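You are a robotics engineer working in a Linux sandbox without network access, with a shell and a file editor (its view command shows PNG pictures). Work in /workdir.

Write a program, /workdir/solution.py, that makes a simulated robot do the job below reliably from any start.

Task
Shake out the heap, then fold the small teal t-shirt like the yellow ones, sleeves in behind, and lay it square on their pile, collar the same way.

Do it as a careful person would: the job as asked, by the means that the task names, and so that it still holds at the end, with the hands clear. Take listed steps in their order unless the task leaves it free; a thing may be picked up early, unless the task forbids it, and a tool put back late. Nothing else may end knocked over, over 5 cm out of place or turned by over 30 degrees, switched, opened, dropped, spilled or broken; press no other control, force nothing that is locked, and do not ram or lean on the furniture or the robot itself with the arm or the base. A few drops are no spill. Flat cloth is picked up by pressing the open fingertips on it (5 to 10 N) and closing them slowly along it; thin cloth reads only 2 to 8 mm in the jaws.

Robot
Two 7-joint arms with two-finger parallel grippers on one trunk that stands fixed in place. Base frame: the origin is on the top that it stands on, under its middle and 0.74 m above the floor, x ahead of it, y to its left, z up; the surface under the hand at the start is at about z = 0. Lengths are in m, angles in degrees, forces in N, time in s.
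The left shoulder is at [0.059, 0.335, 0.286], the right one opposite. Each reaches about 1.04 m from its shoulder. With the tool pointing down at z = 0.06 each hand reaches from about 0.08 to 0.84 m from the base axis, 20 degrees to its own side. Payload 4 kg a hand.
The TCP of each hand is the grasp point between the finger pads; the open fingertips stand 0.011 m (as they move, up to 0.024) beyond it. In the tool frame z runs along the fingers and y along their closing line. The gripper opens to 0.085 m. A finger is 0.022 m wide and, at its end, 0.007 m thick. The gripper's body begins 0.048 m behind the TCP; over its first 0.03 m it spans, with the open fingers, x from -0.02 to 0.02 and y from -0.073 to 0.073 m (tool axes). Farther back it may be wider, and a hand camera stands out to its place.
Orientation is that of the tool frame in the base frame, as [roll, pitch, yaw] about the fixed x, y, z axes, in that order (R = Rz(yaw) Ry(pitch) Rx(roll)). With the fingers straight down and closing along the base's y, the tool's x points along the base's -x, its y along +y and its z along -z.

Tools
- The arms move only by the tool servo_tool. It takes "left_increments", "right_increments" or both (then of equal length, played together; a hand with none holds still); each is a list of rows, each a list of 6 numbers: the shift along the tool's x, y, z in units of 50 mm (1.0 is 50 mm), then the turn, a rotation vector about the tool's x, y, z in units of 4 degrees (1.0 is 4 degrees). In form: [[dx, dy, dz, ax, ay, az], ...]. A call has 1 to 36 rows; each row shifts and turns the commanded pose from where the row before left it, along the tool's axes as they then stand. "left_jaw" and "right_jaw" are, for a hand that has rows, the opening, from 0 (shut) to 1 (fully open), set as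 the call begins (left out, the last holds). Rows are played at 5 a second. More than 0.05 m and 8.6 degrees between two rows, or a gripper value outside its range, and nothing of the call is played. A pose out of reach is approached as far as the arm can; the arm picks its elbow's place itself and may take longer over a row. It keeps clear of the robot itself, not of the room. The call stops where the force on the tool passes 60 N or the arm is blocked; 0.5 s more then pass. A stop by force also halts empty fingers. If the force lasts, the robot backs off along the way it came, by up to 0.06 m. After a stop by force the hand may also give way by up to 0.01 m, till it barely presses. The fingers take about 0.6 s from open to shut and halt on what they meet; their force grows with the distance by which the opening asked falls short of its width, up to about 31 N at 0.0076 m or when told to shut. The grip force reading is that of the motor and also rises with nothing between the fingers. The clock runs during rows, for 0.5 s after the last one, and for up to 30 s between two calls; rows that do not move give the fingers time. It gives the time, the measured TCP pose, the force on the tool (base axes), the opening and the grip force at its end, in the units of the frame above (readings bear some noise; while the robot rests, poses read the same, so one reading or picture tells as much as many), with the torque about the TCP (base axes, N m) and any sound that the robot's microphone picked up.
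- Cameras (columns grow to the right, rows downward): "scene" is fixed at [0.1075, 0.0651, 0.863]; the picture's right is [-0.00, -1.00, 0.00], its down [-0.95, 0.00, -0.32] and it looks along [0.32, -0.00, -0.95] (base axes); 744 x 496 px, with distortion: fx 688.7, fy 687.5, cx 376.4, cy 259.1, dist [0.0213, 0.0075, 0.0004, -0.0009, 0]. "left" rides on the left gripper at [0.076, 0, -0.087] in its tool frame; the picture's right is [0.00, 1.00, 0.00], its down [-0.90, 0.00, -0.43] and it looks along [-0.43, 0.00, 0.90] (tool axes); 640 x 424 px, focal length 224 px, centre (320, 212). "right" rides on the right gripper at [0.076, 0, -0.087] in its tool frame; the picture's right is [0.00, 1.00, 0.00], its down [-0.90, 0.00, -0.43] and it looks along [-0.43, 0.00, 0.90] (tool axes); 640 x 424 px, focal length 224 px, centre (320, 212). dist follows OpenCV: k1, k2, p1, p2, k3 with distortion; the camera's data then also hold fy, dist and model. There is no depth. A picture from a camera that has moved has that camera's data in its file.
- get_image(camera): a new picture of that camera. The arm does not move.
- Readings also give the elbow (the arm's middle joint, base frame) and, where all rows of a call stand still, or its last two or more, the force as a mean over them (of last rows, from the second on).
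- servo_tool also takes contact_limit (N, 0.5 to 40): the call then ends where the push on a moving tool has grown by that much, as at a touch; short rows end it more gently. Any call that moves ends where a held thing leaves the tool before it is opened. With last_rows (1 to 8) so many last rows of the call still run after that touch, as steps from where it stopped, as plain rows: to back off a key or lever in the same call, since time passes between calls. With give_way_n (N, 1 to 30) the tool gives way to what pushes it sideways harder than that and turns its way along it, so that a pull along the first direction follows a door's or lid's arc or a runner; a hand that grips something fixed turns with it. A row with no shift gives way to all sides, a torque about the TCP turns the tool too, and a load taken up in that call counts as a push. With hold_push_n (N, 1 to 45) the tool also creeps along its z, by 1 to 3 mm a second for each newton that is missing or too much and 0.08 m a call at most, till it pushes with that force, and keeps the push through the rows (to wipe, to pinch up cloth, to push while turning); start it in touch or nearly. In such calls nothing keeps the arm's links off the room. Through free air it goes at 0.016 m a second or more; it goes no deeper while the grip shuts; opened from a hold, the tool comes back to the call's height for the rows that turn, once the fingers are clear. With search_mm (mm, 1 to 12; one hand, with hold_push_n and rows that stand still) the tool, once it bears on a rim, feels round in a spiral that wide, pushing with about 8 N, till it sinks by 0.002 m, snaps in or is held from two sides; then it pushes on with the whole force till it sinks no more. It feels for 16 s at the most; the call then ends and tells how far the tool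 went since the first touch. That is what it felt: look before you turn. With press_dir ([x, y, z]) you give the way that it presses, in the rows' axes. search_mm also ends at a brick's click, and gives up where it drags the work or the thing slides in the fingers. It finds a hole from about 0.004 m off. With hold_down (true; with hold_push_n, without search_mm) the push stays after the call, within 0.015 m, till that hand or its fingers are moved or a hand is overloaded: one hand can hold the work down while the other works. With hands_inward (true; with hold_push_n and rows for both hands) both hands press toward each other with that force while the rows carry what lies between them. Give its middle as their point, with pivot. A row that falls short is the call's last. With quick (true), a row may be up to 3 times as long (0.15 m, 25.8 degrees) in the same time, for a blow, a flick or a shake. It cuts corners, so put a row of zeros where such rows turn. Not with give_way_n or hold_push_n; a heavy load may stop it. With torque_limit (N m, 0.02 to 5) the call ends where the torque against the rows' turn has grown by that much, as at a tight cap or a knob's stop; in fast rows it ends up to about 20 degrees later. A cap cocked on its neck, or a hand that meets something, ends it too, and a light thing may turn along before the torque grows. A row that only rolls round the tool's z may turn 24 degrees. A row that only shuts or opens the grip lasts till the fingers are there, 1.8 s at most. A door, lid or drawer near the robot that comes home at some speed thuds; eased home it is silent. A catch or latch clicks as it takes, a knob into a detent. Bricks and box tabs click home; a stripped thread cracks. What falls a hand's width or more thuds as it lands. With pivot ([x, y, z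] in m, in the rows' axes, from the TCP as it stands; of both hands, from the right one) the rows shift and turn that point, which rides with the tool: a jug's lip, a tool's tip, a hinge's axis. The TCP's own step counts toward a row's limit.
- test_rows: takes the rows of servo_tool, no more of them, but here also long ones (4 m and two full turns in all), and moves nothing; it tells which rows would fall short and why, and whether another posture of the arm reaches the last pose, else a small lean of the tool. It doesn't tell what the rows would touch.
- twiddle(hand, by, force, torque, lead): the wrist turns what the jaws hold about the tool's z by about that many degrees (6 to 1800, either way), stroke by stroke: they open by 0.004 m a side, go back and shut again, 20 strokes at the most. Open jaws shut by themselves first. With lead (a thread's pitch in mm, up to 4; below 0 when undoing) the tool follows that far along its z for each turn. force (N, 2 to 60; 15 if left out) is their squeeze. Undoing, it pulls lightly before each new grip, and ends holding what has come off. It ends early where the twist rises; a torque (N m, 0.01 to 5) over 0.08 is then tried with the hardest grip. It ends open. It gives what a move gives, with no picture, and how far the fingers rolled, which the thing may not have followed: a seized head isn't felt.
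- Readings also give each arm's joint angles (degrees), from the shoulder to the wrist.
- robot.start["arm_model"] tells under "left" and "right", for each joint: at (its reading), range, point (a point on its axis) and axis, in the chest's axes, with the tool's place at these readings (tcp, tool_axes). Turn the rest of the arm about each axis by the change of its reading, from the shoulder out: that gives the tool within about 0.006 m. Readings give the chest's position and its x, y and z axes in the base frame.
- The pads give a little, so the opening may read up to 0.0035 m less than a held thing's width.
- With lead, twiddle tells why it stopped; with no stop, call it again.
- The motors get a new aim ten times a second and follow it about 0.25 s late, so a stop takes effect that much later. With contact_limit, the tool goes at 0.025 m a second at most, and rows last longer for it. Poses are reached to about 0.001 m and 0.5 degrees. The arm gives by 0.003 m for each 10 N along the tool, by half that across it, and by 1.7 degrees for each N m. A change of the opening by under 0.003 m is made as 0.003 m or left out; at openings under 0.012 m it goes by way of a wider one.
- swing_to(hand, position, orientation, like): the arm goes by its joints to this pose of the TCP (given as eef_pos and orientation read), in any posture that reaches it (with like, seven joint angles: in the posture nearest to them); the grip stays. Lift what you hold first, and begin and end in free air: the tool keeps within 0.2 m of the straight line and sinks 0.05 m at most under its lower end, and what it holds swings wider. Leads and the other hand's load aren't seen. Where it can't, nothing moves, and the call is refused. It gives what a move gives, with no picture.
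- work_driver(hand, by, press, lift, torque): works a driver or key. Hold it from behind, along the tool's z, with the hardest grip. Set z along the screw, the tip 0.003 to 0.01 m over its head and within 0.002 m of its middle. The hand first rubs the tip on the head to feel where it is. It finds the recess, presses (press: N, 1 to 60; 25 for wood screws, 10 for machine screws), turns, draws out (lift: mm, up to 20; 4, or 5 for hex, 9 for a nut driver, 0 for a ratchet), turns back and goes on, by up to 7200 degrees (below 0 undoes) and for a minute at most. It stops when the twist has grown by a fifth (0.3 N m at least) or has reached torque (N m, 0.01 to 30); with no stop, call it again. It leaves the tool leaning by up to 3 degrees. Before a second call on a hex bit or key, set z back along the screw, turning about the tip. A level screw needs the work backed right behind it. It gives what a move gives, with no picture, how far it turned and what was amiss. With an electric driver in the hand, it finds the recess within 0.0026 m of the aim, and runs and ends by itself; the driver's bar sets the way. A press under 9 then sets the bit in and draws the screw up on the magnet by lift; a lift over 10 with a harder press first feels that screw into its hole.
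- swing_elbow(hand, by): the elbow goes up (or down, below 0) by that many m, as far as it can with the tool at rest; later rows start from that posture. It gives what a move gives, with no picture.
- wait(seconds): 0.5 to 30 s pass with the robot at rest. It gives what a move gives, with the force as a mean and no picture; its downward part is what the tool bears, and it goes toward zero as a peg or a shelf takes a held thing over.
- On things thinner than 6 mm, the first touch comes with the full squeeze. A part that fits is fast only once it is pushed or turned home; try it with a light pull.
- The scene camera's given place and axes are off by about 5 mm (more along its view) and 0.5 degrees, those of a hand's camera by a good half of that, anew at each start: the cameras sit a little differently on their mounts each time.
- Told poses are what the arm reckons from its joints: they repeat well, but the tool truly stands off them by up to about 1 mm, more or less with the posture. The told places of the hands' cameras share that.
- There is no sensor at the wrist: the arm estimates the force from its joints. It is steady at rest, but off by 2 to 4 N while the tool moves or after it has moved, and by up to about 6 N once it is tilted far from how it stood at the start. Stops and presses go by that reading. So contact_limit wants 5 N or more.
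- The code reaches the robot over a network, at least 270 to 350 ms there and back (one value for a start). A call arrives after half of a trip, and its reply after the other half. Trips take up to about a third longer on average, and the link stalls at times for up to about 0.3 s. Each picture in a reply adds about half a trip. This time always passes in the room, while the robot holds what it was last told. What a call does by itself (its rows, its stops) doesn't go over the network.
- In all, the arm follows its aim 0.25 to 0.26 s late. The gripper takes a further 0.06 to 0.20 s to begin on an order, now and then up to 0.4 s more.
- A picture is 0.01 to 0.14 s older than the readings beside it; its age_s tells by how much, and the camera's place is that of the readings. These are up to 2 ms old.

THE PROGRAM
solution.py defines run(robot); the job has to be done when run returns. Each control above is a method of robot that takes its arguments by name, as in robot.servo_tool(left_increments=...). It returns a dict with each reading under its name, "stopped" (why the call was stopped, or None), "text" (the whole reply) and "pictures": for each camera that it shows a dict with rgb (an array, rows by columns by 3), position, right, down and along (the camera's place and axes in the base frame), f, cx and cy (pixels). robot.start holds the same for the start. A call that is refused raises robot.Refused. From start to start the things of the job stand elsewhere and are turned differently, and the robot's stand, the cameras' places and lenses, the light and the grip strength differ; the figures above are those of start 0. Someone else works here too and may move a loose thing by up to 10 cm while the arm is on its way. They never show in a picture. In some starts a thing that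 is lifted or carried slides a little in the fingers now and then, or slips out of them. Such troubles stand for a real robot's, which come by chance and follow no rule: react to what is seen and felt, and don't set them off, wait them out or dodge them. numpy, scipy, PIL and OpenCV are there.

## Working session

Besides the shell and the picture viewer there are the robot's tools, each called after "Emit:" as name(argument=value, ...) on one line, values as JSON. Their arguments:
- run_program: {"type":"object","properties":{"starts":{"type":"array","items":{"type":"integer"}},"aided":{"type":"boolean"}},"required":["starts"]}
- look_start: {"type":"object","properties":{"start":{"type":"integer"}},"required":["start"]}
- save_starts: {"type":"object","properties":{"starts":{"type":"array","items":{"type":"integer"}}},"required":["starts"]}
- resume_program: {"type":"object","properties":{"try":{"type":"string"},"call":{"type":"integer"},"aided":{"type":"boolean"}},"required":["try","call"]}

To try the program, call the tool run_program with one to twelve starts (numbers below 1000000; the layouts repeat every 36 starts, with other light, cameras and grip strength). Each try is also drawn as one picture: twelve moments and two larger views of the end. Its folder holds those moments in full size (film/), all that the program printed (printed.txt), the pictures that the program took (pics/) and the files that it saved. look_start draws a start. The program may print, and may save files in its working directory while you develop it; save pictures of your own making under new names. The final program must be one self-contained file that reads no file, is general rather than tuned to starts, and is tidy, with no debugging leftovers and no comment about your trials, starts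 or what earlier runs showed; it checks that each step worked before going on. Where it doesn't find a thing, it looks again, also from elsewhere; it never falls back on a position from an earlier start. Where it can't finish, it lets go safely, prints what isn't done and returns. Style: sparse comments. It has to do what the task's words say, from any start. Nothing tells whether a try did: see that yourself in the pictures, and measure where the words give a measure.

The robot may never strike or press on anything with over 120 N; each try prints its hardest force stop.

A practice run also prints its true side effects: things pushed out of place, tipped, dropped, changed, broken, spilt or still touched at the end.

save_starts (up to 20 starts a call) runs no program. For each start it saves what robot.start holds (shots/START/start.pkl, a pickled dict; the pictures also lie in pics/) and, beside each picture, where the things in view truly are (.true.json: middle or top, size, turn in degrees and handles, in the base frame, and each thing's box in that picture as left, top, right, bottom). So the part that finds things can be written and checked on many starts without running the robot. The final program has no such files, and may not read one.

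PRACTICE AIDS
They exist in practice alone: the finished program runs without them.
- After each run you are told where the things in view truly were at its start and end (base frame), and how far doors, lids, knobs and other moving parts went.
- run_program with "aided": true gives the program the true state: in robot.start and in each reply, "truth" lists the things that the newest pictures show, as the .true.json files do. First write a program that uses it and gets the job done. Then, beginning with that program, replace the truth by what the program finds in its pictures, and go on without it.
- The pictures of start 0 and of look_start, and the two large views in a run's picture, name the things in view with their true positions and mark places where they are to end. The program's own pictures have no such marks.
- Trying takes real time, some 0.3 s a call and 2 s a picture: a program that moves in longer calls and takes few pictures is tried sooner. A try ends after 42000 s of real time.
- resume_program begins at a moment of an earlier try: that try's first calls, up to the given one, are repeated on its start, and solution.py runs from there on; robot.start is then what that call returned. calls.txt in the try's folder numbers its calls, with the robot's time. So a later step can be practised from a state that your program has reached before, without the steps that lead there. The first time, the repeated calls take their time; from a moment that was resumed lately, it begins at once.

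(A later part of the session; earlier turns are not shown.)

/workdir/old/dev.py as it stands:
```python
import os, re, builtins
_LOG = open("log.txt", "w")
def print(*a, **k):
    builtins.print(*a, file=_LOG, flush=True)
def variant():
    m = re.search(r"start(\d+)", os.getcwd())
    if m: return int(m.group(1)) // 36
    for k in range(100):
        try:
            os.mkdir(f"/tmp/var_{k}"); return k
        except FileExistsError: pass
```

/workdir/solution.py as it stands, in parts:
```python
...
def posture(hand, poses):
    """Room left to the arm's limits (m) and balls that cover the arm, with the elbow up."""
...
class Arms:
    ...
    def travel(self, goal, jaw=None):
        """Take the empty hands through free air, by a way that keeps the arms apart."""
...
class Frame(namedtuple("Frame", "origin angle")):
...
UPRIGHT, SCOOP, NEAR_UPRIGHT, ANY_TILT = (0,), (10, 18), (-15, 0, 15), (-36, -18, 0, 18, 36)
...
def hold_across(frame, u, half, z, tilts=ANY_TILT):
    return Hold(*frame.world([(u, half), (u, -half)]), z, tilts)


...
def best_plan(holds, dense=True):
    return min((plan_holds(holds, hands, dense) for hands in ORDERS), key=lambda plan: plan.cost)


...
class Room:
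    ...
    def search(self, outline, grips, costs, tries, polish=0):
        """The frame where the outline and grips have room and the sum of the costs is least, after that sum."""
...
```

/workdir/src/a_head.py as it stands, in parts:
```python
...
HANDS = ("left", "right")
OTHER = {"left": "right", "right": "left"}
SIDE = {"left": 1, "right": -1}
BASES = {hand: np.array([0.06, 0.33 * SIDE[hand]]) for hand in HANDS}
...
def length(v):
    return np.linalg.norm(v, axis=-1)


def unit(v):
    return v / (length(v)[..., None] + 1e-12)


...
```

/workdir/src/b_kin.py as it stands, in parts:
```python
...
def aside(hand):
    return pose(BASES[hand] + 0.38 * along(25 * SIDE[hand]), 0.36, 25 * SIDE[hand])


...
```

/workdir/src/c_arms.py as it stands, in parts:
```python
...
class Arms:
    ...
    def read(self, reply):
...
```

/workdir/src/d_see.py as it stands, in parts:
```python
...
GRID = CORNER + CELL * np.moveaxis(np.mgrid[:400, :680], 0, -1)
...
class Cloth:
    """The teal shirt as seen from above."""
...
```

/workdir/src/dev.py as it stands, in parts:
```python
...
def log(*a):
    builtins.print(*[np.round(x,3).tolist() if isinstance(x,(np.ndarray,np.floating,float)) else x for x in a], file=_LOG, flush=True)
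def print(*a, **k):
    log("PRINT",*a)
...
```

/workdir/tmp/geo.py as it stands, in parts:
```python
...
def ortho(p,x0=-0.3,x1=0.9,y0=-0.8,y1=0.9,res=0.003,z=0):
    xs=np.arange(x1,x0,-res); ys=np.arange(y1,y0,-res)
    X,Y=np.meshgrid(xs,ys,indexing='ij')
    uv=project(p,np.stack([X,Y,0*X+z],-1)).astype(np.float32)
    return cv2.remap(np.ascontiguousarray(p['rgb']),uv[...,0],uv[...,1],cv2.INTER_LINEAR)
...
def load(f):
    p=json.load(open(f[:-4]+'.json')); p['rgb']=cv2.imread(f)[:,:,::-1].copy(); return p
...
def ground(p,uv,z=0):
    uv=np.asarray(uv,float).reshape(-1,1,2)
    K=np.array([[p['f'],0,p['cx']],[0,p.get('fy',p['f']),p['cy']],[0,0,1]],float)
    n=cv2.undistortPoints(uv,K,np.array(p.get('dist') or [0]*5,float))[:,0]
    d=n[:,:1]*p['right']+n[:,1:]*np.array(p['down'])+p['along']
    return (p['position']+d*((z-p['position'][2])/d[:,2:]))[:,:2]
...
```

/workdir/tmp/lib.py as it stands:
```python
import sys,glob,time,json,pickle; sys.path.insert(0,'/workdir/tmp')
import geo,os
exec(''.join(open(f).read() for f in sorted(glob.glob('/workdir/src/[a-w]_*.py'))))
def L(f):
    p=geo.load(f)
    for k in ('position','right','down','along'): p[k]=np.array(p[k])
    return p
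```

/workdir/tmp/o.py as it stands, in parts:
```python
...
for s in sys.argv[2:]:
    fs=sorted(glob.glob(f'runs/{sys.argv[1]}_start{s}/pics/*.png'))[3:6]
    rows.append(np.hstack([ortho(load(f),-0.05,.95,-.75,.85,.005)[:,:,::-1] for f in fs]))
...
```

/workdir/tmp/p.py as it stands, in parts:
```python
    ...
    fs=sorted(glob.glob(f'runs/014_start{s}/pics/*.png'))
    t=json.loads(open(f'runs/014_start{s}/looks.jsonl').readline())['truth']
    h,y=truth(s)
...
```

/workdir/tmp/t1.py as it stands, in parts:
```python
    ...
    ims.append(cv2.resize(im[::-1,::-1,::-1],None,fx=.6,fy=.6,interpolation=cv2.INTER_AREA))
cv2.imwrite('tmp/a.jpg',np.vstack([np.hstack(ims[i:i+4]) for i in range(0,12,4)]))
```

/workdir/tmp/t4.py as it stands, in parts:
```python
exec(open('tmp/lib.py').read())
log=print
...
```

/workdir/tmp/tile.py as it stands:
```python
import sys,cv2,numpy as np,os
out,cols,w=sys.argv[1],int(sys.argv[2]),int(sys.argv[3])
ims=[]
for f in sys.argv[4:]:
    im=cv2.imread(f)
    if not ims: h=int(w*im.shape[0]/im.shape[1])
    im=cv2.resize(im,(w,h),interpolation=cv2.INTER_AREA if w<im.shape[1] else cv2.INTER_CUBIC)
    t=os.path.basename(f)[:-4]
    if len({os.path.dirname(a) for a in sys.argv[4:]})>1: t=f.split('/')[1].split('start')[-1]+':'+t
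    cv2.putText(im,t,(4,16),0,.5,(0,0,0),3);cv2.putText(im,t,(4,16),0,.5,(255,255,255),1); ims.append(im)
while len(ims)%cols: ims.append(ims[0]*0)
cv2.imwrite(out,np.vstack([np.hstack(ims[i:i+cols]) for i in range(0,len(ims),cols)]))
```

```bash
cd /workdir && cat > tmp/brief.py <<'E'
import sys,glob,re
pat=sys.argv[2] if len(sys.argv)>2 else 'TROUBLE|PRINT|RESULT'
w=int(sys.argv[3]) if len(sys.argv)>3 else 150
for d in sorted(glob.glob(f'runs/{sys.argv[1]}*'),key=lambda d:int(d.split('start')[1])):
    print('==',d.split('start')[1])
    for l in open(d+'/log.txt'):
        if re.match(pat,l):
            l=re.sub(r'np\.float64|array|Frame|origin=|angle=','',l); l=re.sub(r'(\.\d{3})\d+',r'\1',l); l=re.sub(r'[()]','',l); l=re.sub(r' *, *',',',l)
            print(' ',l.strip()[:w])
E
python tmp/brief.py 015 'TROUBLE|PRINT|RESULT|hems|flat' 120
```

```text
== 48
  hems 0.03 [6.125,[0.267,0.065],-188.125,0.118,6.995,[0.233,0.080],-26.240,0.114]
  hems 0.089 [1.644,[0.228,0.131 ],-42.099,0.146,3.064,[0.436,0.167],-123.327,0.131]
  flat [0.216,0.134],-41.018 [0.009,0.040] False
  hems 0.14 [0.502,[0.132,0.249],-51.475,0.156,3.142,[0.369,0.253],-129.363,0.148]
  flat [0.129,0.254],-50.263 [0.000,0.002] False
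  RESULT [-0.122,-0.108] [0.104,0.102] 0.042 True
== 49
  hems 0.03 [6.125,[ 0.218,-0.021],-132.904,0.120,6.885,[ 0.186,-0.039],29.366,0.114]
  hems 0.086 [4.044,[ 0.593,-0.284 ],-189.037,0.121,4.392,[ 0.576,-0.274],-180.917,0.131]
  hems 0.094 [2.728,[ 0.317,-0.094],-116.935,0.156,2.931,[ 0.396,-0.307],-203.296,0.154]
  hems 0.093 [3.075,[ 0.429,-0.334 ],-197.189,0.157,3.097,[ 0.334,-0.129],-111.028,0.151]
  hems 0.104 [0.882,[ 0.509,-0.142],-183.859,0.142,3.016,[0.364,0.053 ],-109.005,0.164]
  flat [ 0.510,-0.137],-182.681 [0.003,0.040] False
  PRINT Not done: not opened
== 50
  hems 0.032 [6.096,[0.330,0.075],-149.140,0.123,6.619,[0.293,0.066 ],12.525,0.118]
  TROUBLE a hand fell short of its aim
  PRINT Not done: a hand fell short of its aim
== 51
  hems 0.03 [6.122,[ 0.371,-0.025],-78.213,0.119,6.807,[ 0.369,-0.064],83.047,0.115]
  hems 0.061 [2.668,[0.585,0.060],-144.871,0.148,3.010,[ 0.606,-0.087],-218.813,0.127]
  hems 0.052 [3.997,[ 0.506,-0.072],-84.463,0.136,4.143,[ 0.343,-0.232 ],-10.449,0.149]
  hems 0.045 [3.822,[ 0.450,-0.294],56.628,0.126,4.936,[ 0.427,-0.308],44.573,0.117]
  hems 0.048 [3.953,[ 0.447,-0.114],-70.770,0.171,3.964,[ 0.342,-0.260],-13.604,0.144]
  PRINT Not done: not opened
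== 52
  hems 0.031 [6.011,[ 0.348,-0.002],-177.506,0.121,6.852,[0.312,0.006],-15.635,0.116]
  hems 0.086 [3.050,[ 0.557,-0.116],-229.610,0.124,3.708,[0.554,0.043],-129.157,0.126]
  hems 0.052 [4.017,[ 0.330,-0.251],15.486,0.127,4.022,[ 0.517,-0.048],-78.658,0.136]
  hems 0.051 [2.668,[ 0.300,-0.247],25.500,0.143,3.129,[ 0.470,-0.293],-232.419,0.137]
  hems 0.083 [2.892,[0.512,0.034],-98.711,0.164,3.562,[ 0.335,-0.100],-5.277,0.160]
  PRINT Not done: not opened
== 53
  hems 0.031 [5.977,[0.370,0.042],-199.708,0.121,6.804,[0.339,0.064 ],-37.983,0.116]
  hems 0.087 [1.581,[0.341,0.042],-43.983,0.149,2.928,[0.557,0.074],-124.195,0.134]
  flat [0.332,0.047],-42.371 [0.008,0.040] False
  hems 0.136 [1.050,[0.465,0.260],-126.573,0.144,2.834,[0.532,0.023],-197.976,0.159]
  flat [0.477,0.253],-125.460 [0.004,0.006] False
  PRINT Not done: the fingers closed on nothing
== 54
  hems 0.03 [6.077,[ 0.253,-0.063],-154.870,0.119,6.847,[ 0.217,-0.070],7.488,0.115]
  hems 0.086 [1.851,[ 0.336,-0.362],3.477,0.144,2.973,[ 0.450,-0.176],-71.698,0.130]
  flat [ 0.325,-0.364],3.678 [0.008,0.040] False
  hems 0.139 [0.540,[ 0.410,-0.354],-259.265,0.150,2.943,[ 0.196,-0.243 ],25.523,0.153]
  flat [ 0.405,-0.355],-258.934 [0.002,0.004] False
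  PRINT Not done: the arms found no way to their next place
== 55
  hems 0.03 [6.070,[ 0.263,-0.078],-197.667,0.119,6.939,[ 0.233,-0.058],-35.187,0.115]
  TROUBLE the shirt is no longer where it was seen
  hems 0.03 [6.040,[ 0.267,-0.076],-196.665,0.120,6.863,[ 0.236,-0.056],-34.486,0.116]
  TROUBLE the shirt is no longer where it was seen
  hems 0.03 [6.113,[ 0.268,-0.076],-196.739,0.119,6.906,[ 0.236,-0.057],-34.761,0.115]
  TROUBLE the shirt is no longer where it was seen
  hems 0.03 [6.063,[ 0.268,-0.076],-196.765,0.120,6.885,[ 0.236,-0.056],-34.731,0.116]
  TROUBLE the shirt is no longer where it was seen
  hems 0.03 [6.088,[ 0.267,-0.076],-196.985,0.120,6.880,[ 0.236,-0.056],-34.567,0.116]
  TROUBLE the shirt is no longer where it was seen
  PRINT Not done: not opened
== 56
  hems 0.03 [6.081,[0.383,0.177],-123.106,0.120,6.791,[0.356,0.153],39.236,0.115]
  hems 0.091 [1.147,[ 0.387,-0.020],-95.582,0.146,2.178,[ 0.201,-0.136],-17.262,0.136]
  flat [ 0.383,-0.012],-95.556 [0.008,0.040] False
  TROUBLE a hand fell short of its aim
  hems 0.087 [2.322,[ 0.551,-0.129],-169.073,0.138,3.240,[ 0.447,-0.254],84.745,0.131]
  flat [ 0.570,-0.142],-163.547 [0.025,0.021] False
  hems 0.114 [0.760,[0.232,0.096],-28.174,0.151,1.459,[0.454,0.165],-113.168,0.163]
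  flat [0.226,0.098],-29.798 [0.002,0.040] False
  TROUBLE a hand fell short of its aim
  PRINT Not done: a hand fell short of its aim
== 57
  hems 0.03 [6.088,[0.301,0.126],64.819,0.120,6.928,[0.325,0.154],-132.783,0.116]
  hems 0.085 [1.747,[0.414,0.289],-16.544,0.144,2.719,[0.484,0.091],62.042,0.126]
  flat [0.404,0.289],-15.251 [0.008,0.040] False
  hems 0.136 [0.840,[0.302,0.187],2.461,0.147,2.721,[0.444,0.370],-76.146,0.152]
  flat [0.298,0.191],2.651 [0.002,0.004] False
  PRINT Not done: stopped in row 7 left hand: the arm was blocked arm near the other arm; the commanded pose is now the me
== 58
  hems 0.029 [6.373,[0.262,0.138],25.500,0.119,6.982,[0.298,0.142],-172.384,0.113]
  TROUBLE the shirt is no longer where it was seen
  hems 0.029 [6.180,[0.261,0.141],24.592,0.119,6.871,[0.296,0.146],-172.752,0.114]
  TROUBLE the shirt is no longer where it was seen
  hems 0.029 [6.108,[0.259,0.140],25.069,0.118,7.040,[0.295,0.146],-172.790,0.114]
  TROUBLE the shirt is no longer where it was seen
  hems 0.029 [6.144,[0.260,0.140],24.771,0.118,6.898,[0.296,0.145],-172.910,0.114]
  TROUBLE the shirt is no longer where it was seen
  hems 0.029 [6.126,[0.260,0.140],24.574,0.118,6.913,[0.296,0.145],-173.137,0.114]
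  TROUBLE the shirt is no longer where it was seen
  PRINT Not done: not opened
== 59
  hems 0.03 [6.097,[0.468,0.103],-186.996,0.121,6.845,[0.434,0.117],-24.537,0.116]
  hems 0.084 [1.502,[0.412,0.017],-39.302,0.145,2.633,[0.611,0.055],-124.591,0.131]
  flat [0.407,0.024],-40.176 [0.008,0.040] False
  hems 0.138 [0.601,[0.497,0.234],-120.744,0.156,5.601,[0.497,0.234],59.255,0.156]
  flat [0.501,0.239],-119.751 [0.000,0.004] False
  RESULT [-0.127,-0.098] [0.092,0.085] 0.038 True
```

```bash
cd /workdir && cat > tmp/rows.py <<'E'
exec(open('tmp/lib.py').read())
# rows.py run size starts...
size=int(sys.argv[2]); rows=[]
for s in sys.argv[3:]:
    d=f'runs/{sys.argv[1]}_start{s}'; row=[]
    for l in open(d+'/looks.jsonl'):
        l=json.loads(l); c=l['camera']
        if c=='scene' or length(np.array(l['at'][OTHER[c]][:3])-aside(OTHER[c])[:3])>.03: continue
        p=L(d+'/pics/'+l['file'][0]); cl=Cloth(p,length(GRID-[.3,0])<.65)
        if not cl.found: continue
        aim=geo.ground({**p,'position':p['position']},[(320,135)])[0]
        if length(aim-cl.middle)>.13: continue
        m=cl.middle; o=geo.ortho(p,m[0]-.3,m[0]+.3,m[1]-.3,m[1]+.3,.6/size)[:size,:size,::-1].copy()
        cv2.putText(o,f"{s}:{l['file'][0][:3]}",(2,12),0,.42,(0,0,0),1); row.append(o)
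    rows.append(row)
n=1900//size; T=[]
for r in rows: T+=r[1:]
while len(T)%n: T.append(T[0]*0)
cv2.imwrite('tmp/a.jpg',np.vstack([np.hstack(T[i:i+n]) for i in range(0,len(T),n)]))
E
rm -f tmp/a.jpg; python tmp/rows.py 015 190 48 49 51 52 53 54 56 57 59
```

```text
(no output)
```

View /workdir/tmp/a.jpg

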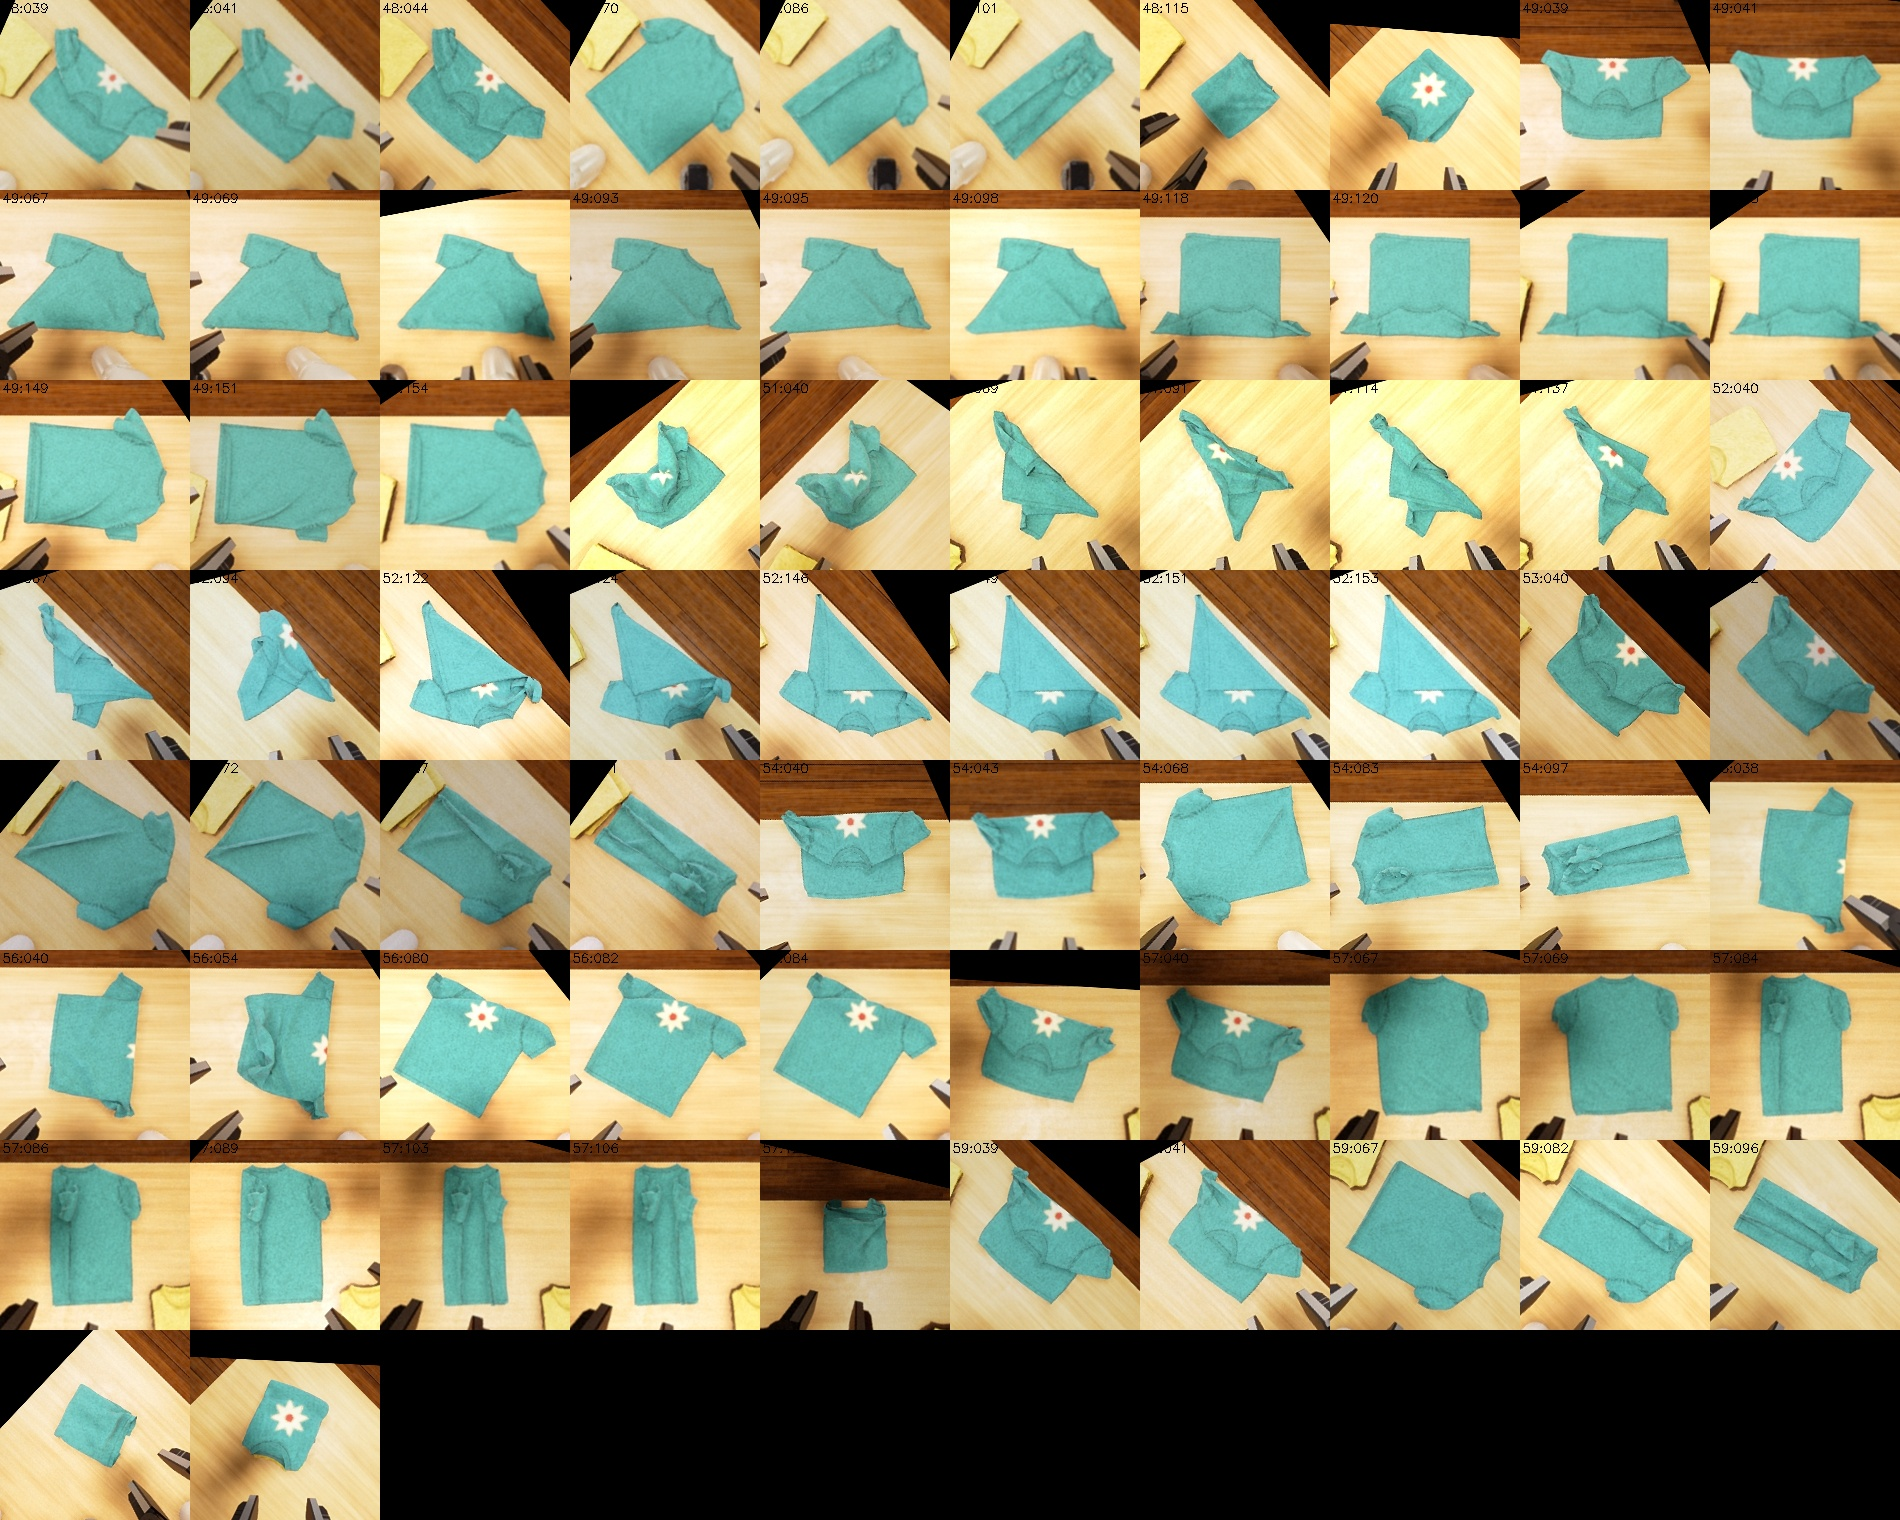

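```bash
cd /workdir && f(){ echo "== $1"; grep -B$2 -E "^(TROUBLE|PRINT)" runs/015_start$1/log.txt | grep -v "  look" | sed -E 's/ F\[[^]]*\]//g; s/real [0-9]+//' | cut -c1-420; }; f 50 2; f 54 3; f 56 3; f 57 6; f 53 7; grep -h "still there" runs/015*/log.txt | awk '{printf "%s ",$4}'; echo; grep servo runs/015_start51/log.txt | sed -n 9,16p | sed -E 's/real [0-9]+//' | cut -c1-200
```

```text
== 50
  servo 1 jaw 0.03 t 51.5   l:[0.156,-0.293,0.015][-1,-15,-15] w0.03 g0.0 r:[0.595,-0.292,0.016][0,0,0] w0.0304 g0.1
  servo 3   t 53.5   l:[0.156,-0.293,0.061][-1,-15,-15] w0.0296 g0.0 r:[0.594,-0.293,0.09][0,0,0] w0.0304 g0.1 left hand out of reach, approached as far as the arm can: row 2 (row 2: the arm would meet the other arm; short by 0.031 m and 0.0 degrees)
TROUBLE a hand fell short of its aim
  servo 1 jaw 0.03 t 54.5   l:[0.156,-0.293,0.061][-1,-15,-15] w0.0296 g0.1 r:[0.594,-0.293,0.09][0,0,0] w0.0304 g0.1
  servo 2   t 55.6   l:[0.156,-0.292,0.076][-1,-15,-15] w0.0296 g0.1 r:[0.594,-0.293,0.11][0,0,0] w0.0304 g0.1 left hand out of reach, approached as far as the arm can: row 1 (row 1: the arm would meet the other arm; short by 0.019 m and 0.0 degrees)
PRINT Not done: a hand fell short of its aim
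== 54
strip Frame(origin=array([ 0.41568062, -0.36388436]), angle=np.float64(-258.9347066298681)) 0.09 0.442
fold 9.629 ('left', 'right') [Hold(a=array([ 0.33977181, -0.36650202]), b=array([ 0.48698317, -0.33771289]), z=0, tilts=(0,)), Hold(a=array([0.26453622, 0.01821035]), b=array([0.41174758, 0.04699948]), z=0.014, tilts=(-15, 0, 15))]
  servo 8 jaw 0.04 t 177.2   l:[0.34,-0.346,0.151][-162,19,3] w0.04 g0.1 r:[0.486,-0.338,0.128][11,0,0] w0.0404 g0.1 left hand out of reach, approached as far as the arm can: row 8 (row 8: joint 4 at its end (1 is at the shoulder); short by 0.032 m and 7.0 degrees)
PRINT Not done: the arms found no way to their next place
== 56
  servo 2   t 95.8   l:[0.25,-0.016,0.0][-5,0,0] w0.0304 g0.6 r:[0.524,-0.042,0.001][-6,0,0] w0.0307 g0.8
  servo 1 jaw 0 t 97.2   l:[0.251,-0.017,0.001][-6,0,0] w0.0029 g33.0 r:[0.525,-0.042,0.002][-6,0,0] w0.0023 g32.7
  servo 19   t 99.8   l:[0.246,-0.052,0.144][-6,0,0] w0.0029 g33.0 r:[0.519,-0.087,0.17][-6,0,0] w0.0023 g32.2 left hand out of reach, approached as far as the arm can: row 5 (row 5: the arm would meet the other arm; short by 0.027 m and 0.0 degrees)
TROUBLE a hand fell short of its aim
--
true_front 1
carry 252.157
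  servo 34   t 192.2   l:[0.174,-0.109,0.458][138,8,-7] w0.0029 g4.6 r:[0.402,-0.309,0.459][141,11,-9] w0.0039 g8.3 left hand out of reach, approached as far as the arm can: row 14 (row 14: joint 6, 7 at its end (1 is at the shoulder); short by 0.018 m and 3.0 degrees)
TROUBLE a hand fell short of its aim
lay_out 30.158 Frame(origin=array([ 0.46261988, -0.18611852]), angle=120) ('right', 'left') 0.151
carry 44.531
  servo 44   t 203.6   l:[0.505,0.043,0.169][29,0,0] w0.0029 g4.5 r:[0.25,-0.121,0.156][32,0,0] w0.0036 g7.6 left hand out of reach, approached as far as the arm can: row 1 (row 1: joint 1 at its end (1 is at the shoulder); short by 0.02 m and 0.0 degrees)
PRINT Not done: a hand fell short of its aim
== 57
still there left 0.0
still there right 0.0
  servo 2   t 222.5   l:[0.519,0.262,0.003][92,11,-20] w0.05 g0.1 r:[0.526,0.114,0.004][93,9,10] w0.05 g0.2
  servo 1 jaw 0 t 224.0   l:[0.521,0.262,0.007][92,11,-20] w0.0068 g43.9 r:[0.529,0.115,0.008][93,10,11] w0.0061 g43.7
  servo 50   t 236.8  stopped in row 7 (left hand): the arm was blocked (arm near the other arm); the commanded pose is now the measured one l:[0.417,-0.131,0.289][-68,-10,-9] w0.0061 g43.7 r:[0.361,0.005,0.289][-68,10,9] w0.0051 g43.9 left hand out of reach, approached as far as the arm can: row 7 (row 7: the arm would meet the other arm; short by 0.008 m and 4.0 degrees) right hand out of reach, approached as far a
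PRINT Not done: stopped in row 7 (left hand): the arm was blocked (arm near the other arm); the commanded pose is now the measured one
== 53
still there left 0.0
still there right 0.813
  servo 3   t 183.1   l:[0.531,0.212,0.008][-35,-8,7] w0.0479 g4.4 r:[0.407,0.299,0.01][145,1,1] w0.042 g1.2
  servo 2   t 184.4   l:[0.529,0.209,0.005][-35,-8,6] w0.0451 g4.1 r:[0.406,0.298,0.006][145,1,1] w0.0417 g0.3
  servo 1 jaw 0 t 190.3   l:[0.528,0.208,0.005][-35,-8,5] w0.0392 g5.3 r:[0.406,0.298,0.004][145,0,0] w0.0025 g25.7
PRINT Not done: the fingers closed on nothing
0.0 0.5 0.0 0.0 0.0 0.0 0.0 0.0 0.0 0.0 0.0 0.0 0.0 1.062 0.0 0.0 0.0 0.688 0.0 0.0 0.0 0.0 0.0 0.438 0.0 0.125 0.438 0.0 0.562 0.0 0.0 0.0 1.75 0.0 0.0 0.0 0.062 0.0 0.0 0.0 0.0 0.0 0.062 0.5 0.0 0.0 0.0 0.0 1.625 0.0 0.0 0.0 0.0 0.813 0.0 0.75 0.0 0.0 0.0 0.0 0.0 0.0 0.0 11.938 0.312 15.75 0.25 15.062 0.188 15.563 0.188 14.875 0.0 0.062 0.0 0.125 0.0 0.0 1.0 0.0 0.0 1.813 0.0 0.0 0.0 0.0 0.0 0.0 0.0 0.0 0.0 0.0 34.188 0.0 33.875 0.0 34.125 0.0 33.25 0.0 33.312 0.0 0.0 0.0 0.0 0.0 0.0 0.0 0.0 0.0 0.0 0.0 0.0 0.0 
  servo 22   t 62.1   l:[0.383,0.103,0.457][-70,3,-9] F[1.5,-2.6,-0.7] w0.0038 g8.7 r:[0.459,-0.102,0.457][-70,13,15] F[1.7,1.9,-0.8] w0.0026 g33.1
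  servo 1   t 63.2   l:[0.379,0.113,0.457][-70,4,-9] F[-0.3,-2.8,-1.9] w0.0038 g8.3 r:[0.462,-0.111,0.457][-70,13,15] F[0.3,2.7,-0.9] w0.0026 g32.9
  servo 1   t 64.3   l:[0.38,0.109,0.457][-70,3,-9] F[0.4,-1.2,-0.9] w0.0038 g8.4 r:[0.461,-0.108,0.456][-70,13,16] F[1.2,0.4,-0.4] w0.0026 g32.9
  servo 10   t 68.4   l:[0.38,0.11,0.457][-70,4,-9] F[-0.5,-2.4,-2.6] w0.0038 g8.4 r:[0.461,-0.108,0.457][-70,13,16] F[0.9,1.7,-1.1] w0.0026 g33.0
  servo 33   t 77.6   l:[0.5,0.161,0.015][-46,7,-7] F[-0.7,-0.4,-0.8] w0.0038 g8.0 r:[0.664,-0.004,0.015][-46,0,0] F[0.4,0.0,1.0] w0.0026 g32.7
  servo 1 jaw 0.03 t 79.8   l:[0.5,0.161,0.016][-46,7,-7] F[-0.6,-0.3,-0.9] w0.0301 g0.2 r:[0.665,-0.004,0.015][-46,0,0] F[0.6,0.9,1.1] w0.0304 g0.0
  servo 3   t 81.3   l:[0.5,0.161,0.13][-46,7,-7] F[-1.3,-1.3,-1.7] w0.0301 g0.1 r:[0.665,-0.004,0.13][-46,0,0] F[1.5,0.5,-0.4] w0.0304 g0.2
  servo 8   t 85.0   l:[0.404,0.49,0.36][25,0,0] F[-0.6,-2.6,-0.6] w0.0301 g0.2 r:[0.356,-0.123,0.493][35,10,7] F[1.1,1.7,-0.6] w0.0304 g0.0
```

```bash
cd /workdir && cat > tmp/t5.py <<'E'
exec(open('tmp/lib.py').read())
np.set_printoptions(precision=3,suppress=True,linewidth=200)
M=pickle.load(open('shots/0/start.pkl','rb'))['arm_model']
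def fk(h,j):
    m=M[h]; R=np.eye(3); t=np.zeros(3); pts=[]
    for a,p,ax,q in zip(m['at'],m['point'],m['axis'],j):
        p=np.array(p); pts.append(R@p+t); r=Rotation.from_rotvec(np.array(ax)*(q-a),degrees=True).as_matrix()
        t=R@(p-r@p)+t; R=R@r
    return np.array(pts+[R@m['tcp']+t])+[0,0,.286]
def swivel(h,j):
    P=fk(h,j); s=np.append(BASES[h],.286); n=unit(P[5]-s); up=unit(np.array([0,0,1.])-n*n[2]); e=P[3]-s
    return np.degrees(np.arctan2(e@np.cross(up,n)*SIDE[h],e@up))
if __name__=='__main__':
  for s in (48,50,54,56,57,59):
    ls=[json.loads(l) for l in open(f'runs/015_start{s}/looks.jsonl')]
    seen=[];
    for l in ls:
        if not seen or l['t']!=seen[-1]['t']: seen.append(l)
    for h in HANDS: print(s,h,' '.join('%d'%swivel(h,l['joints'][h]) for l in seen))
  print([l['joints'] for l in seen[:1]])
E
python tmp/t5.py; grep -h "joints allow" -r runs/015_start48/printed.txt | head -2; python -c "
import pickle; d=pickle.load(open('shots/0/start.pkl','rb')); print([k for k in d]); print(d['text'][-600:])"
python tmp/tile.py tmp/a.jpg 2 500 runs/015_start55/pics/$(grep -B1 "still there right" runs/015_start55/log.txt | head -1 | cut -d"'" -f2) runs/015_start58/pics/$(grep -B1 -E "still there .* 3[0-9]" runs/015_start58/log.txt | head -1 | cut -d"'" -f2); grep -m2 still runs/015_start5[58]/log.txt
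```

```text
48 left 3 1 -5 0 -6 -6 0 -2 4 2 -2 5 0 18 -3 0 1 3 -11 2
48 right 5 -10 -10 0 3 -1 -5 5 4 8 1 35 2 8 3 12 -1 -1 9 6
50 left 2 7 -2 5
50 right 5 -9 -8 -12
54 left -2 -11 2 16 33 6 33 -22 -4 19 32 23 43 22
54 right -14 14 -41 -46 20 -23 23 3 7 41 32 31 62 29
56 left 3 13 1 0 -3 2 6 7 13 -3 -1 4 -7 -3 0 7 3
56 right 7 -10 -10 -25 8 -18 -30 -17 0 -2 0 -9 -9 3 3 3 8
57 left 0 -1 -8 6 11 -2 -16 9 5 -1 15 -16 0 13 -11 -15 0 10 -5 -11 -9 -18
57 right 8 4 -11 -18 -13 -13 -8 3 11 -29 -29 -51 -27 -27 -26 -35 -23 -24 -39 -23 12 -7
59 left 6 -13 0 -18 0 -9 -19 16 6 -1 0 0 0 0 1 -3 -4 7 -1
59 right 2 -5 -4 5 1 3 13 -2 -11 -32 -25 -33 -24 -34 -34 -17 -41 -75 -31
[{'left': [34.6, -6.5, 19.2, 74.3, 3.3, 99.3, -3.2], 'right': [19.3, -5.7, 7.0, 73.9, 1.0, 99.2, -1.0]}]
['stopped', 'text', 'time_s', 'left_eef_pos', 'left_orientation', 'left_contact_force', 'left_wrist_torque', 'left_width', 'left_grip_force', 'left_joint angles', 'left_elbow', 'right_eef_pos', 'right_orientation', 'right_contact_force', 'right_wrist_torque', 'right_width', 'right_grip_force', 'right_joint angles', 'right_elbow', 'chest position', 'chest axes', 'pictures', 'arm_model']
t_force: [0.0, 0.0, 0.0]
left_wrist_torque: [0.0, 0.0, 0.0]
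left_width: 0.0853
left_grip_force: 0.0
left_joint angles: [-13.7, 10.7, -39.1, 89.7, 6.8, 82.0, 154.2]
left_elbow: [0.1301, 0.3542, 0.6999]
right_eef_pos: [0.4467, -0.1104, 0.2977]
right_orientation: [179.9, 0.1, -179.9]
right_contact_force: [0.0, 0.0, 0.0]
right_wrist_torque: [0.0, 0.0, 0.0]
right_width: 0.0853
right_grip_force: 0.1
right_joint angles: [5.6, 23.1, -35.4, 83.8, 13.5, 77.3, 138.3]
right_elbow: [0.2221, -0.3211, 0.674]
chest position: [0.0002, 0.0, 0.2859]
chest axes: [[1.0, 0.0, 0.0], [0.0, 1.0, 0.0], [0.0, 0.0, 1.0]]
runs/015_start55/log.txt:still there left 0.0
runs/015_start55/log.txt:still there right 11.938
runs/015_start58/log.txt:still there left 34.188
runs/015_start58/log.txt:still there right 0.0
```

View /workdir/tmp/a.jpg

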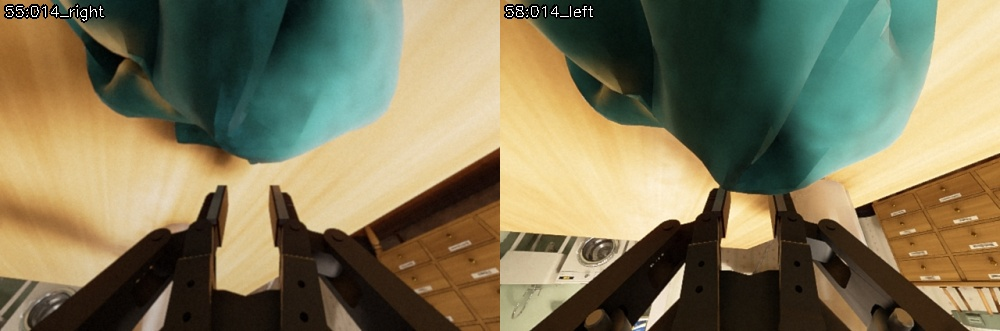

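```bash
cd /workdir && python tmp/brief.py 015_start5[12] 'lay_out|pairs' 110; python tmp/brief.py 015 'side|strip|packet|stack' 330 | sed 's/0\././g'
python - <<'E'
import re,glob
W=[]
for f in sorted(glob.glob('/workdir/runs/015*/log.txt')):
    L=open(f).read().split('\n'); t0=0; o=[]
    for l in L:
        m=re.search(r' t ([\d.]+)',l)
        if not m or 'servo' not in l: continue
        t=float(m.group(1))
        if 'jaw 0 t' in l: o.append('%.0fs:'%(t-t0)+'/'.join('%.1f,%.0f'%(float(w)*1000,float(g)) for w,g in re.findall(r'w([\d.]+) g([\d.]+)',l)))
        t0=t
    print(f[23:25],' '.join(o))
E
grep -c "left the tool" runs/015*/log.txt | cut -d: -f2 | xargs
cat > src/x_t.py <<'E'
def run(robot):
    a=Arms(robot)
    def el(tag): log(tag,a.reply["time_s"],*[(np.array(a.reply[h+"_elbow"])-posture(h,a.at[h])[1][0,11]) for h in HANDS],a.reply["left_joint angles"],a.reply["right_joint angles"])
    el("start")
    f=Frame(np.array([.416,-.364]),101)
    plan=best_plan([hold_across(f,.012,.075,.14,UPRIGHT),hold_across(f,.39,.075,.14,NEAR_UPRIGHT)])
    for goal in ({h:aside(h) for h in HANDS},plan.legs[1][-1],plan.legs[0][0]):
        try: a.travel(goal)
        except Trouble as t: log(t)
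        el("goal")
        for h in HANDS:
            try:
                r=robot.swing_elbow(hand=h,by=0.2); a.read(r); log([l for l in r["text"].split("\n") if not l.startswith(("left_","right_","chest","time_s"))])
            except robot.Refused as e: log("refused",e)
        el("swung")
    for rows in ([[0,0,-1,0,0,0]],[[0,0,-1,0,0,0],[0,0,-14,0,0,0]],[[-4,0,0,0,0,0]]):
        t0=time.time(); r=robot.test_rows(left_increments=rows,right_increments=rows); log(time.time()-t0,{k:v for k,v in r.items() if k!="pictures"})
E
cat src/[a-w]_*.py src/dev.py src/x_t.py > solution.py
```

```text
== 51
  pairs [-0.312,0.8,-0.302,0.6,-0.281,0.6,-0.277,0.7,-0.276,1.3,-0.275,0.7]
  lay_out 0.288 [0.585,0.082],-135 'right','left' 0.116
  pairs [-0.444,0.6,-0.393,1.2,-0.373,0.9,-0.369,1.2,-0.365,0.7,-0.352,0.5]
  lay_out 0.636 [ 0.478,-0.222],135 'right','left' 0.223
  pairs [-0.495,1.6,-0.441,1.4,-0.427,1.3,-0.405,1.4,-0.37,0.9,-0.359,1.0]
  lay_out 0.964 [ 0.627,-0.217],150 'right','left' 0.204
  pairs [-0.52,2.7,-0.331,0.9,-0.329,31.1,-0.317,0.6,-0.315,0.6,-0.215,38.6]
  lay_out 0.553 [ 0.475,-0.219],135 'right','left' 0.237
  pairs [-0.48,1.4,-0.466,1.3,-0.44,1.5,-0.418,1.5,-0.405,1.6,-0.401,1.5]
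  lay_out 0.553 [ 0.478,-0.222],135 'right','left' 0.222
== 52
  pairs [-0.315,0.7,-0.302,1.1,-0.284,0.9,-0.283,0.9,-0.283,0.6,-0.282,0.8]
  lay_out 1.431 [0.489,0.065],-135 'right','left' 0.209
  pairs [-0.511,0.9,-0.482,0.9,-0.468,0.8,-0.385,0.6,-0.36,0.7,-0.352,0.6]
  lay_out 0.559 [ 0.474,-0.218 ],135 'right','left' 0.243
  pairs [-0.492,1.3,-0.467,1.5,-0.442,1.5,-0.423,1.6,-0.345,1.1,-0.331,1.1]
  lay_out 0.557 [ 0.475,-0.218],135 'right','left' 0.241
  pairs [-0.385,1.0,-0.361,0.8,-0.359,0.8,-0.314,0.7,-0.213,0.8,-0.146,12.2]
  lay_out 0.703 [ 0.469,-0.213],135 'right','left' 0.272
  pairs [-0.543,1.2,-0.509,1.2,-0.481,1.3,-0.473,0.8,-0.439,0.8,-0.404,0.8]
  lay_out 0.657 [ 0.470,-0.214],135 'right','left' 0.266
== 48
  side 1 .016,.147 .201 [.1,.098,.097,.093,.092,.09,.088,.085,.083,.082] [.138,.14,.142,.142,.144,.148,.198,.198,.192,.135] [.417,.004]
  side -1 2.671e-16,.126 .19 [.089,.088,.088,.086,.085,.083,.08,.078,.076,.073] [.099,.097,.096,.094,.094,.092,.09,.091,.091,.088] [.412,-.008]
  strip [.122,.260 ],-5.832 .088 .433
  packet [.245,.099],-51.809 .093 .213
  stack 1.184 'left','right'
== 49
== 50
== 51
== 52
== 53
  side 1 .017,.133 .223 [.091,.093,.091,.087,.088,.087,.087,.086,.086,.085] [.157,.156,.156,.155,.155,.156,.196,.195,.188,.147] [.413,.005]
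  side -1 .006,.146 .186 [.086,.087,.085,.083,.084,.081,.082,.08,.079,.078] [.103,.102,.102,.1,.099,.096,.093,.094,.096,.094] [.413,-.011]
  strip [.472,.263],-125.207 .09 .429
== 54
  side 1 .009,.142 .216 [.095,.094,.094,.094,.091,.089,.086,.086,.083,.08] [.154,.152,.154,.155,.157,.159,.18,.204,.193,.15] [.418,-.009]
  side -1 .007,.139 .19 [.082,.082,.084,.084,.084,.081,.078,.078,.076,.073] [.103,.101,.099,.099,.099,.095,.094,.094,.094,.092] [.417,-.01]
  strip [ .415,-.363],-258.934 .09 .442
== 55
== 56
== 57
  side 1 .014,.141 .191 [.106,.107,.108,.106,.104,.102,.1,.096,.094,.09] [.146,.147,.147,.149,.148,.15,.174,.181,.173,.135] [.412,.004]
  side -1 .004,.133 .166 [.094,.094,.095,.093,.091,.089,.085,.083,.079,.077] [.103,.1,.102,.101,.102,.097,.097,.109,.095,.095] [.416,-.012]
  strip [.290,.190],1.496 .096 .434
  packet [.512,.188],2.554 .096 .223
  stack 4.174 'left','right'
== 58
== 59
  side 1 .015,.147 .181 [.103,.103,.102,.1,.1,.099,.095,.093,.091,.09] [.146,.147,.148,.15,.152,.153,.182,.197,.182,.142] [.415,-.006]
  side -1 .003,.133 .173 [.092,.091,.091,.091,.089,.088,.084,.082,.082,.079] [.093,.092,.093,.093,.095,.093,.091,.093,.093,.091] [.414,-.015]
  strip [.507,.247],-12.762 .091 .437
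  packet [.394,.067],-119.737 .09 .212
  stack 3.603 'left','right'
48 6s:4.6,11/3.8,14 6s:4.9,10/2.1,37 2s:5.3,37/2.8,37 6s:3.2,10/3.8,37 2s:2.8,37/2.8,37 2s:6.6,26/6.3,36
49 2s:3.3,26/2.9,26 6s:4.0,9/3.5,9 2s:3.3,26/5.5,26 6s:4.0,5/4.0,26 2s:2.0,27/2.0,26
50 2s:4.0,27/2.4,27
51 6s:4.5,9/2.6,33 6s:3.8,33/3.2,7 2s:4.8,33/2.9,32 2s:3.8,32/3.8,32 1s:3.5,33/2.9,33
52 2s:3.6,44/2.4,44 6s:3.6,44/3.6,13 6s:3.2,44/3.2,14 2s:1.6,44/3.6,44 6s:3.6,14/3.6,44
53 2s:4.5,26/2.8,26 2s:2.5,26/2.5,26 6s:4.5,7/4.5,5 2s:2.5,26/3.6,26 6s:39.2,5/2.5,26
54 6s:5.3,7/2.9,28 1s:2.9,29/3.2,29 6s:4.0,10/2.4,29 6s:4.3,29/3.6,6
55 
56 6s:3.9,12/2.3,33 1s:2.9,33/2.3,33 6s:3.1,33/3.6,10 6s:3.6,7/4.4,10
57 1s:4.1,44/2.7,44 2s:3.1,44/3.7,44 6s:3.7,13/2.4,44 6s:4.4,12/3.7,11 2s:5.1,30/5.1,44 2s:6.8,44/6.1,44
58 
59 2s:4.9,27/3.2,27 6s:2.3,26/4.3,9 6s:2.3,27/4.1,9 6s:4.1,27/3.5,7 2s:2.9,26/4.3,27 2s:8.1,18/7.5,17
0 0 0 0 0 0 0 0 0 0 0 0
```

Emit:
run_program(starts=[18], aided=true)

```text
start 18: the program ran to its end; ended at 21 s after 12 calls; force stops 0; side effects: none; picture: runs/016_start18/film.png
truly, at the start (base frame, m): small teal t-shirt middle [0.231, -0.071, 0.031], its own corners (two of the hem, then the upper outer ends) [[0.265, -0.072, 0.008], [0.243, -0.056, 0.001], [0.206, 0.03, 0.001], [0.222, -0.174, 0.002]], the middle of its top edge [0.184, -0.072, 0.002], 21% lying open; folded yellow t-shirt middle [0.302, 0.237, 0.031], turned 90.0 degrees; folded yellow t-shirt middle [0.303, 0.247, 0.01], turned 87.0 degrees
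truly, at the end (base frame, m): small teal t-shirt middle [0.231, -0.071, 0.031], its own corners (two of the hem, then the upper outer ends) [[0.265, -0.072, 0.008], [0.243, -0.056, 0.001], [0.206, 0.03, 0.001], [0.222, -0.174, 0.002]], the middle of its top edge [0.184, -0.072, 0.002], 21% lying open
```

```bash
cd /workdir && cut -c1-620 runs/016_start18/log.txt
```

```text
start 0.0 [0.038, 0.064, -0.01] [0.03, -0.056, -0.006] [-8.2, 18.0, -45.8, 80.6, 12.8, 86.7, 143.1] [-6.5, 16.2, -40.5, 83.7, 10.5, 83.9, 146.2]
  servo 16   t 4.1 real 3  l:[0.405,0.491,0.361][25,0,0] F[0.5,-1.7,-1.6] w0.0851 g0.1 r:[0.404,-0.491,0.36][-25,0,0] F[0.5,1.5,0.9] w0.0851 g0.1
goal 4.1 [-0.002, 0.005, -0.001] [-0.002, -0.002, -0.001] [-25.5, 9.1, 0.0, 82.1, -0.3, 88.8, 0.3] [-22.7, 8.9, 3.5, 82.3, -0.8, 88.9, 0.8]
['left hand out of reach, approached as far as the arm can: row 1']
['right hand out of reach, approached as far as the arm can: row 1']
swung 6.4 [-0.002, 0.005, -0.001] [-0.001, -0.002, -0.001] [-25.4, 9.1, -0.1, 82.1, -0.2, 88.8, 0.3] [-22.6, 8.9, 3.4, 82.3, -0.7, 88.9, 0.8]
  servo 16   t 11.3 real 3  l:[0.267,0.005,0.138][-169,10,2] F[3.2,-1.2,2.4] w0.0851 g0.0 r:[0.415,0.032,0.138][11,0,0] F[0.3,0.5,0.7] w0.0851 g0.0
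goal 11.3 [0.111, 0.039, -0.022] [0.035, -0.033, -0.005] [29.8, 27.5, -48.7, 112.1, 37.9, 55.0, 70.2] [35.2, 35.7, -16.6, 86.0, 11.0, 60.1, -43.4]
['left hand out of reach, approached as far as the arm can: row 1']
['right hand out of reach, approached as far as the arm can: row 1']
swung 14.2 [0.06, 0.025, -0.007] [0.036, -0.034, -0.004] [42.9, 22.3, -29.2, 112.5, 27.4, 49.8, 80.7] [35.3, 35.7, -16.6, 86.0, 11.0, 60.1, -43.4]
  servo 8   t 17.8 real 2  l:[0.338,-0.344,0.141][-169,19,4] F[1.6,-1.3,-0.5] w0.0851 g0.0 r:[0.488,-0.337,0.141][11,15,3] F[0.7,3.4,0.3] w0.0851 g0.2 left hand out of reach, approached as far as the arm can: row 8 (row 8: joint 4 at its end (1 is at the shoulder); short by 0.023 m and 1.0 degrees)
goal 17.8 [0.007, 0.001, -0.003] [-0.002, -0.04, -0.003] [75.6, 76.1, -16.1, 1.2, 35.7, 100.7, 97.2] [-18.1, 18.6, -18.2, 116.6, 5.3, 31.1, 8.4]
['left hand out of reach, approached as far as the arm can: row 1']
['right hand out of reach, approached as far as the arm can: row 1']
swung 20.1 [0.007, 0.001, -0.004] [-0.002, -0.038, -0.003] [75.6, 76.1, -16.1, 1.2, 35.7, 100.8, 97.2] [-18.0, 18.6, -18.2, 116.6, 5.4, 31.1, 8.4]
0.242 {'stopped': None, 'text': 'left hand would fall short: row 1 (row 1: joint 4 at its end (1 is at the shoulder); short by 0.031 m and 0.0 degrees; no clear posture reaches the last pose from here; it does with the tool turned by [-14.0, -3.0, -5.0] degrees about the base axes)', 'left hand would fall short': 'row 1 (row 1: joint 4 at its end (1 is at the shoulder); short by 0.031 m and 0.0 degrees; no clear posture reaches the last pose from here; it does with the tool turned by [-14.0, -3.0, -5.0] degrees about the base axes)', 'truth': [{'name': 'small teal t-shirt', 'centre': [0.231, -0.071, 0.031], 'corn
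0.964 {'stopped': None, 'text': 'left hand would fall short: row 1, 2 (row 1: joint 4 at its end (1 is at the shoulder); short by 0.031 m and 0.0 degrees; no clear posture reaches the last pose from here)\nright hand would fall short: row 2 (row 2: joint 6 at its end (1 is at the shoulder); short by 0.282 m and 0.0 degrees; no clear posture reaches the last pose from here)', 'left hand would fall short': 'row 1, 2 (row 1: joint 4 at its end (1 is at the shoulder); short by 0.031 m and 0.0 degrees; no clear posture reaches the last pose from here)', 'right hand would fall short': 'row 2 (row 2: joint 6 at its end 
0.54 {'stopped': None, 'text': 'left hand would fall short: row 1 (row 1: joint 4 at its end (1 is at the shoulder); short by 0.17 m and 0.0 degrees; no clear posture reaches the last pose from here; it does with the tool turned by [-28.0, -5.0, -10.0] degrees about the base axes)\nright hand would fall short: row 1 (row 1: the arm would meet the other arm; short by 0.141 m and 0.0 degrees; no clear posture reaches the last pose from here; it does with the tool turned by [28.0, 6.0, 8.0] degrees about the base axes)', 'left hand would fall short': 'row 1 (row 1: joint 4 at its end (1 is at the shoulder); short by
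```

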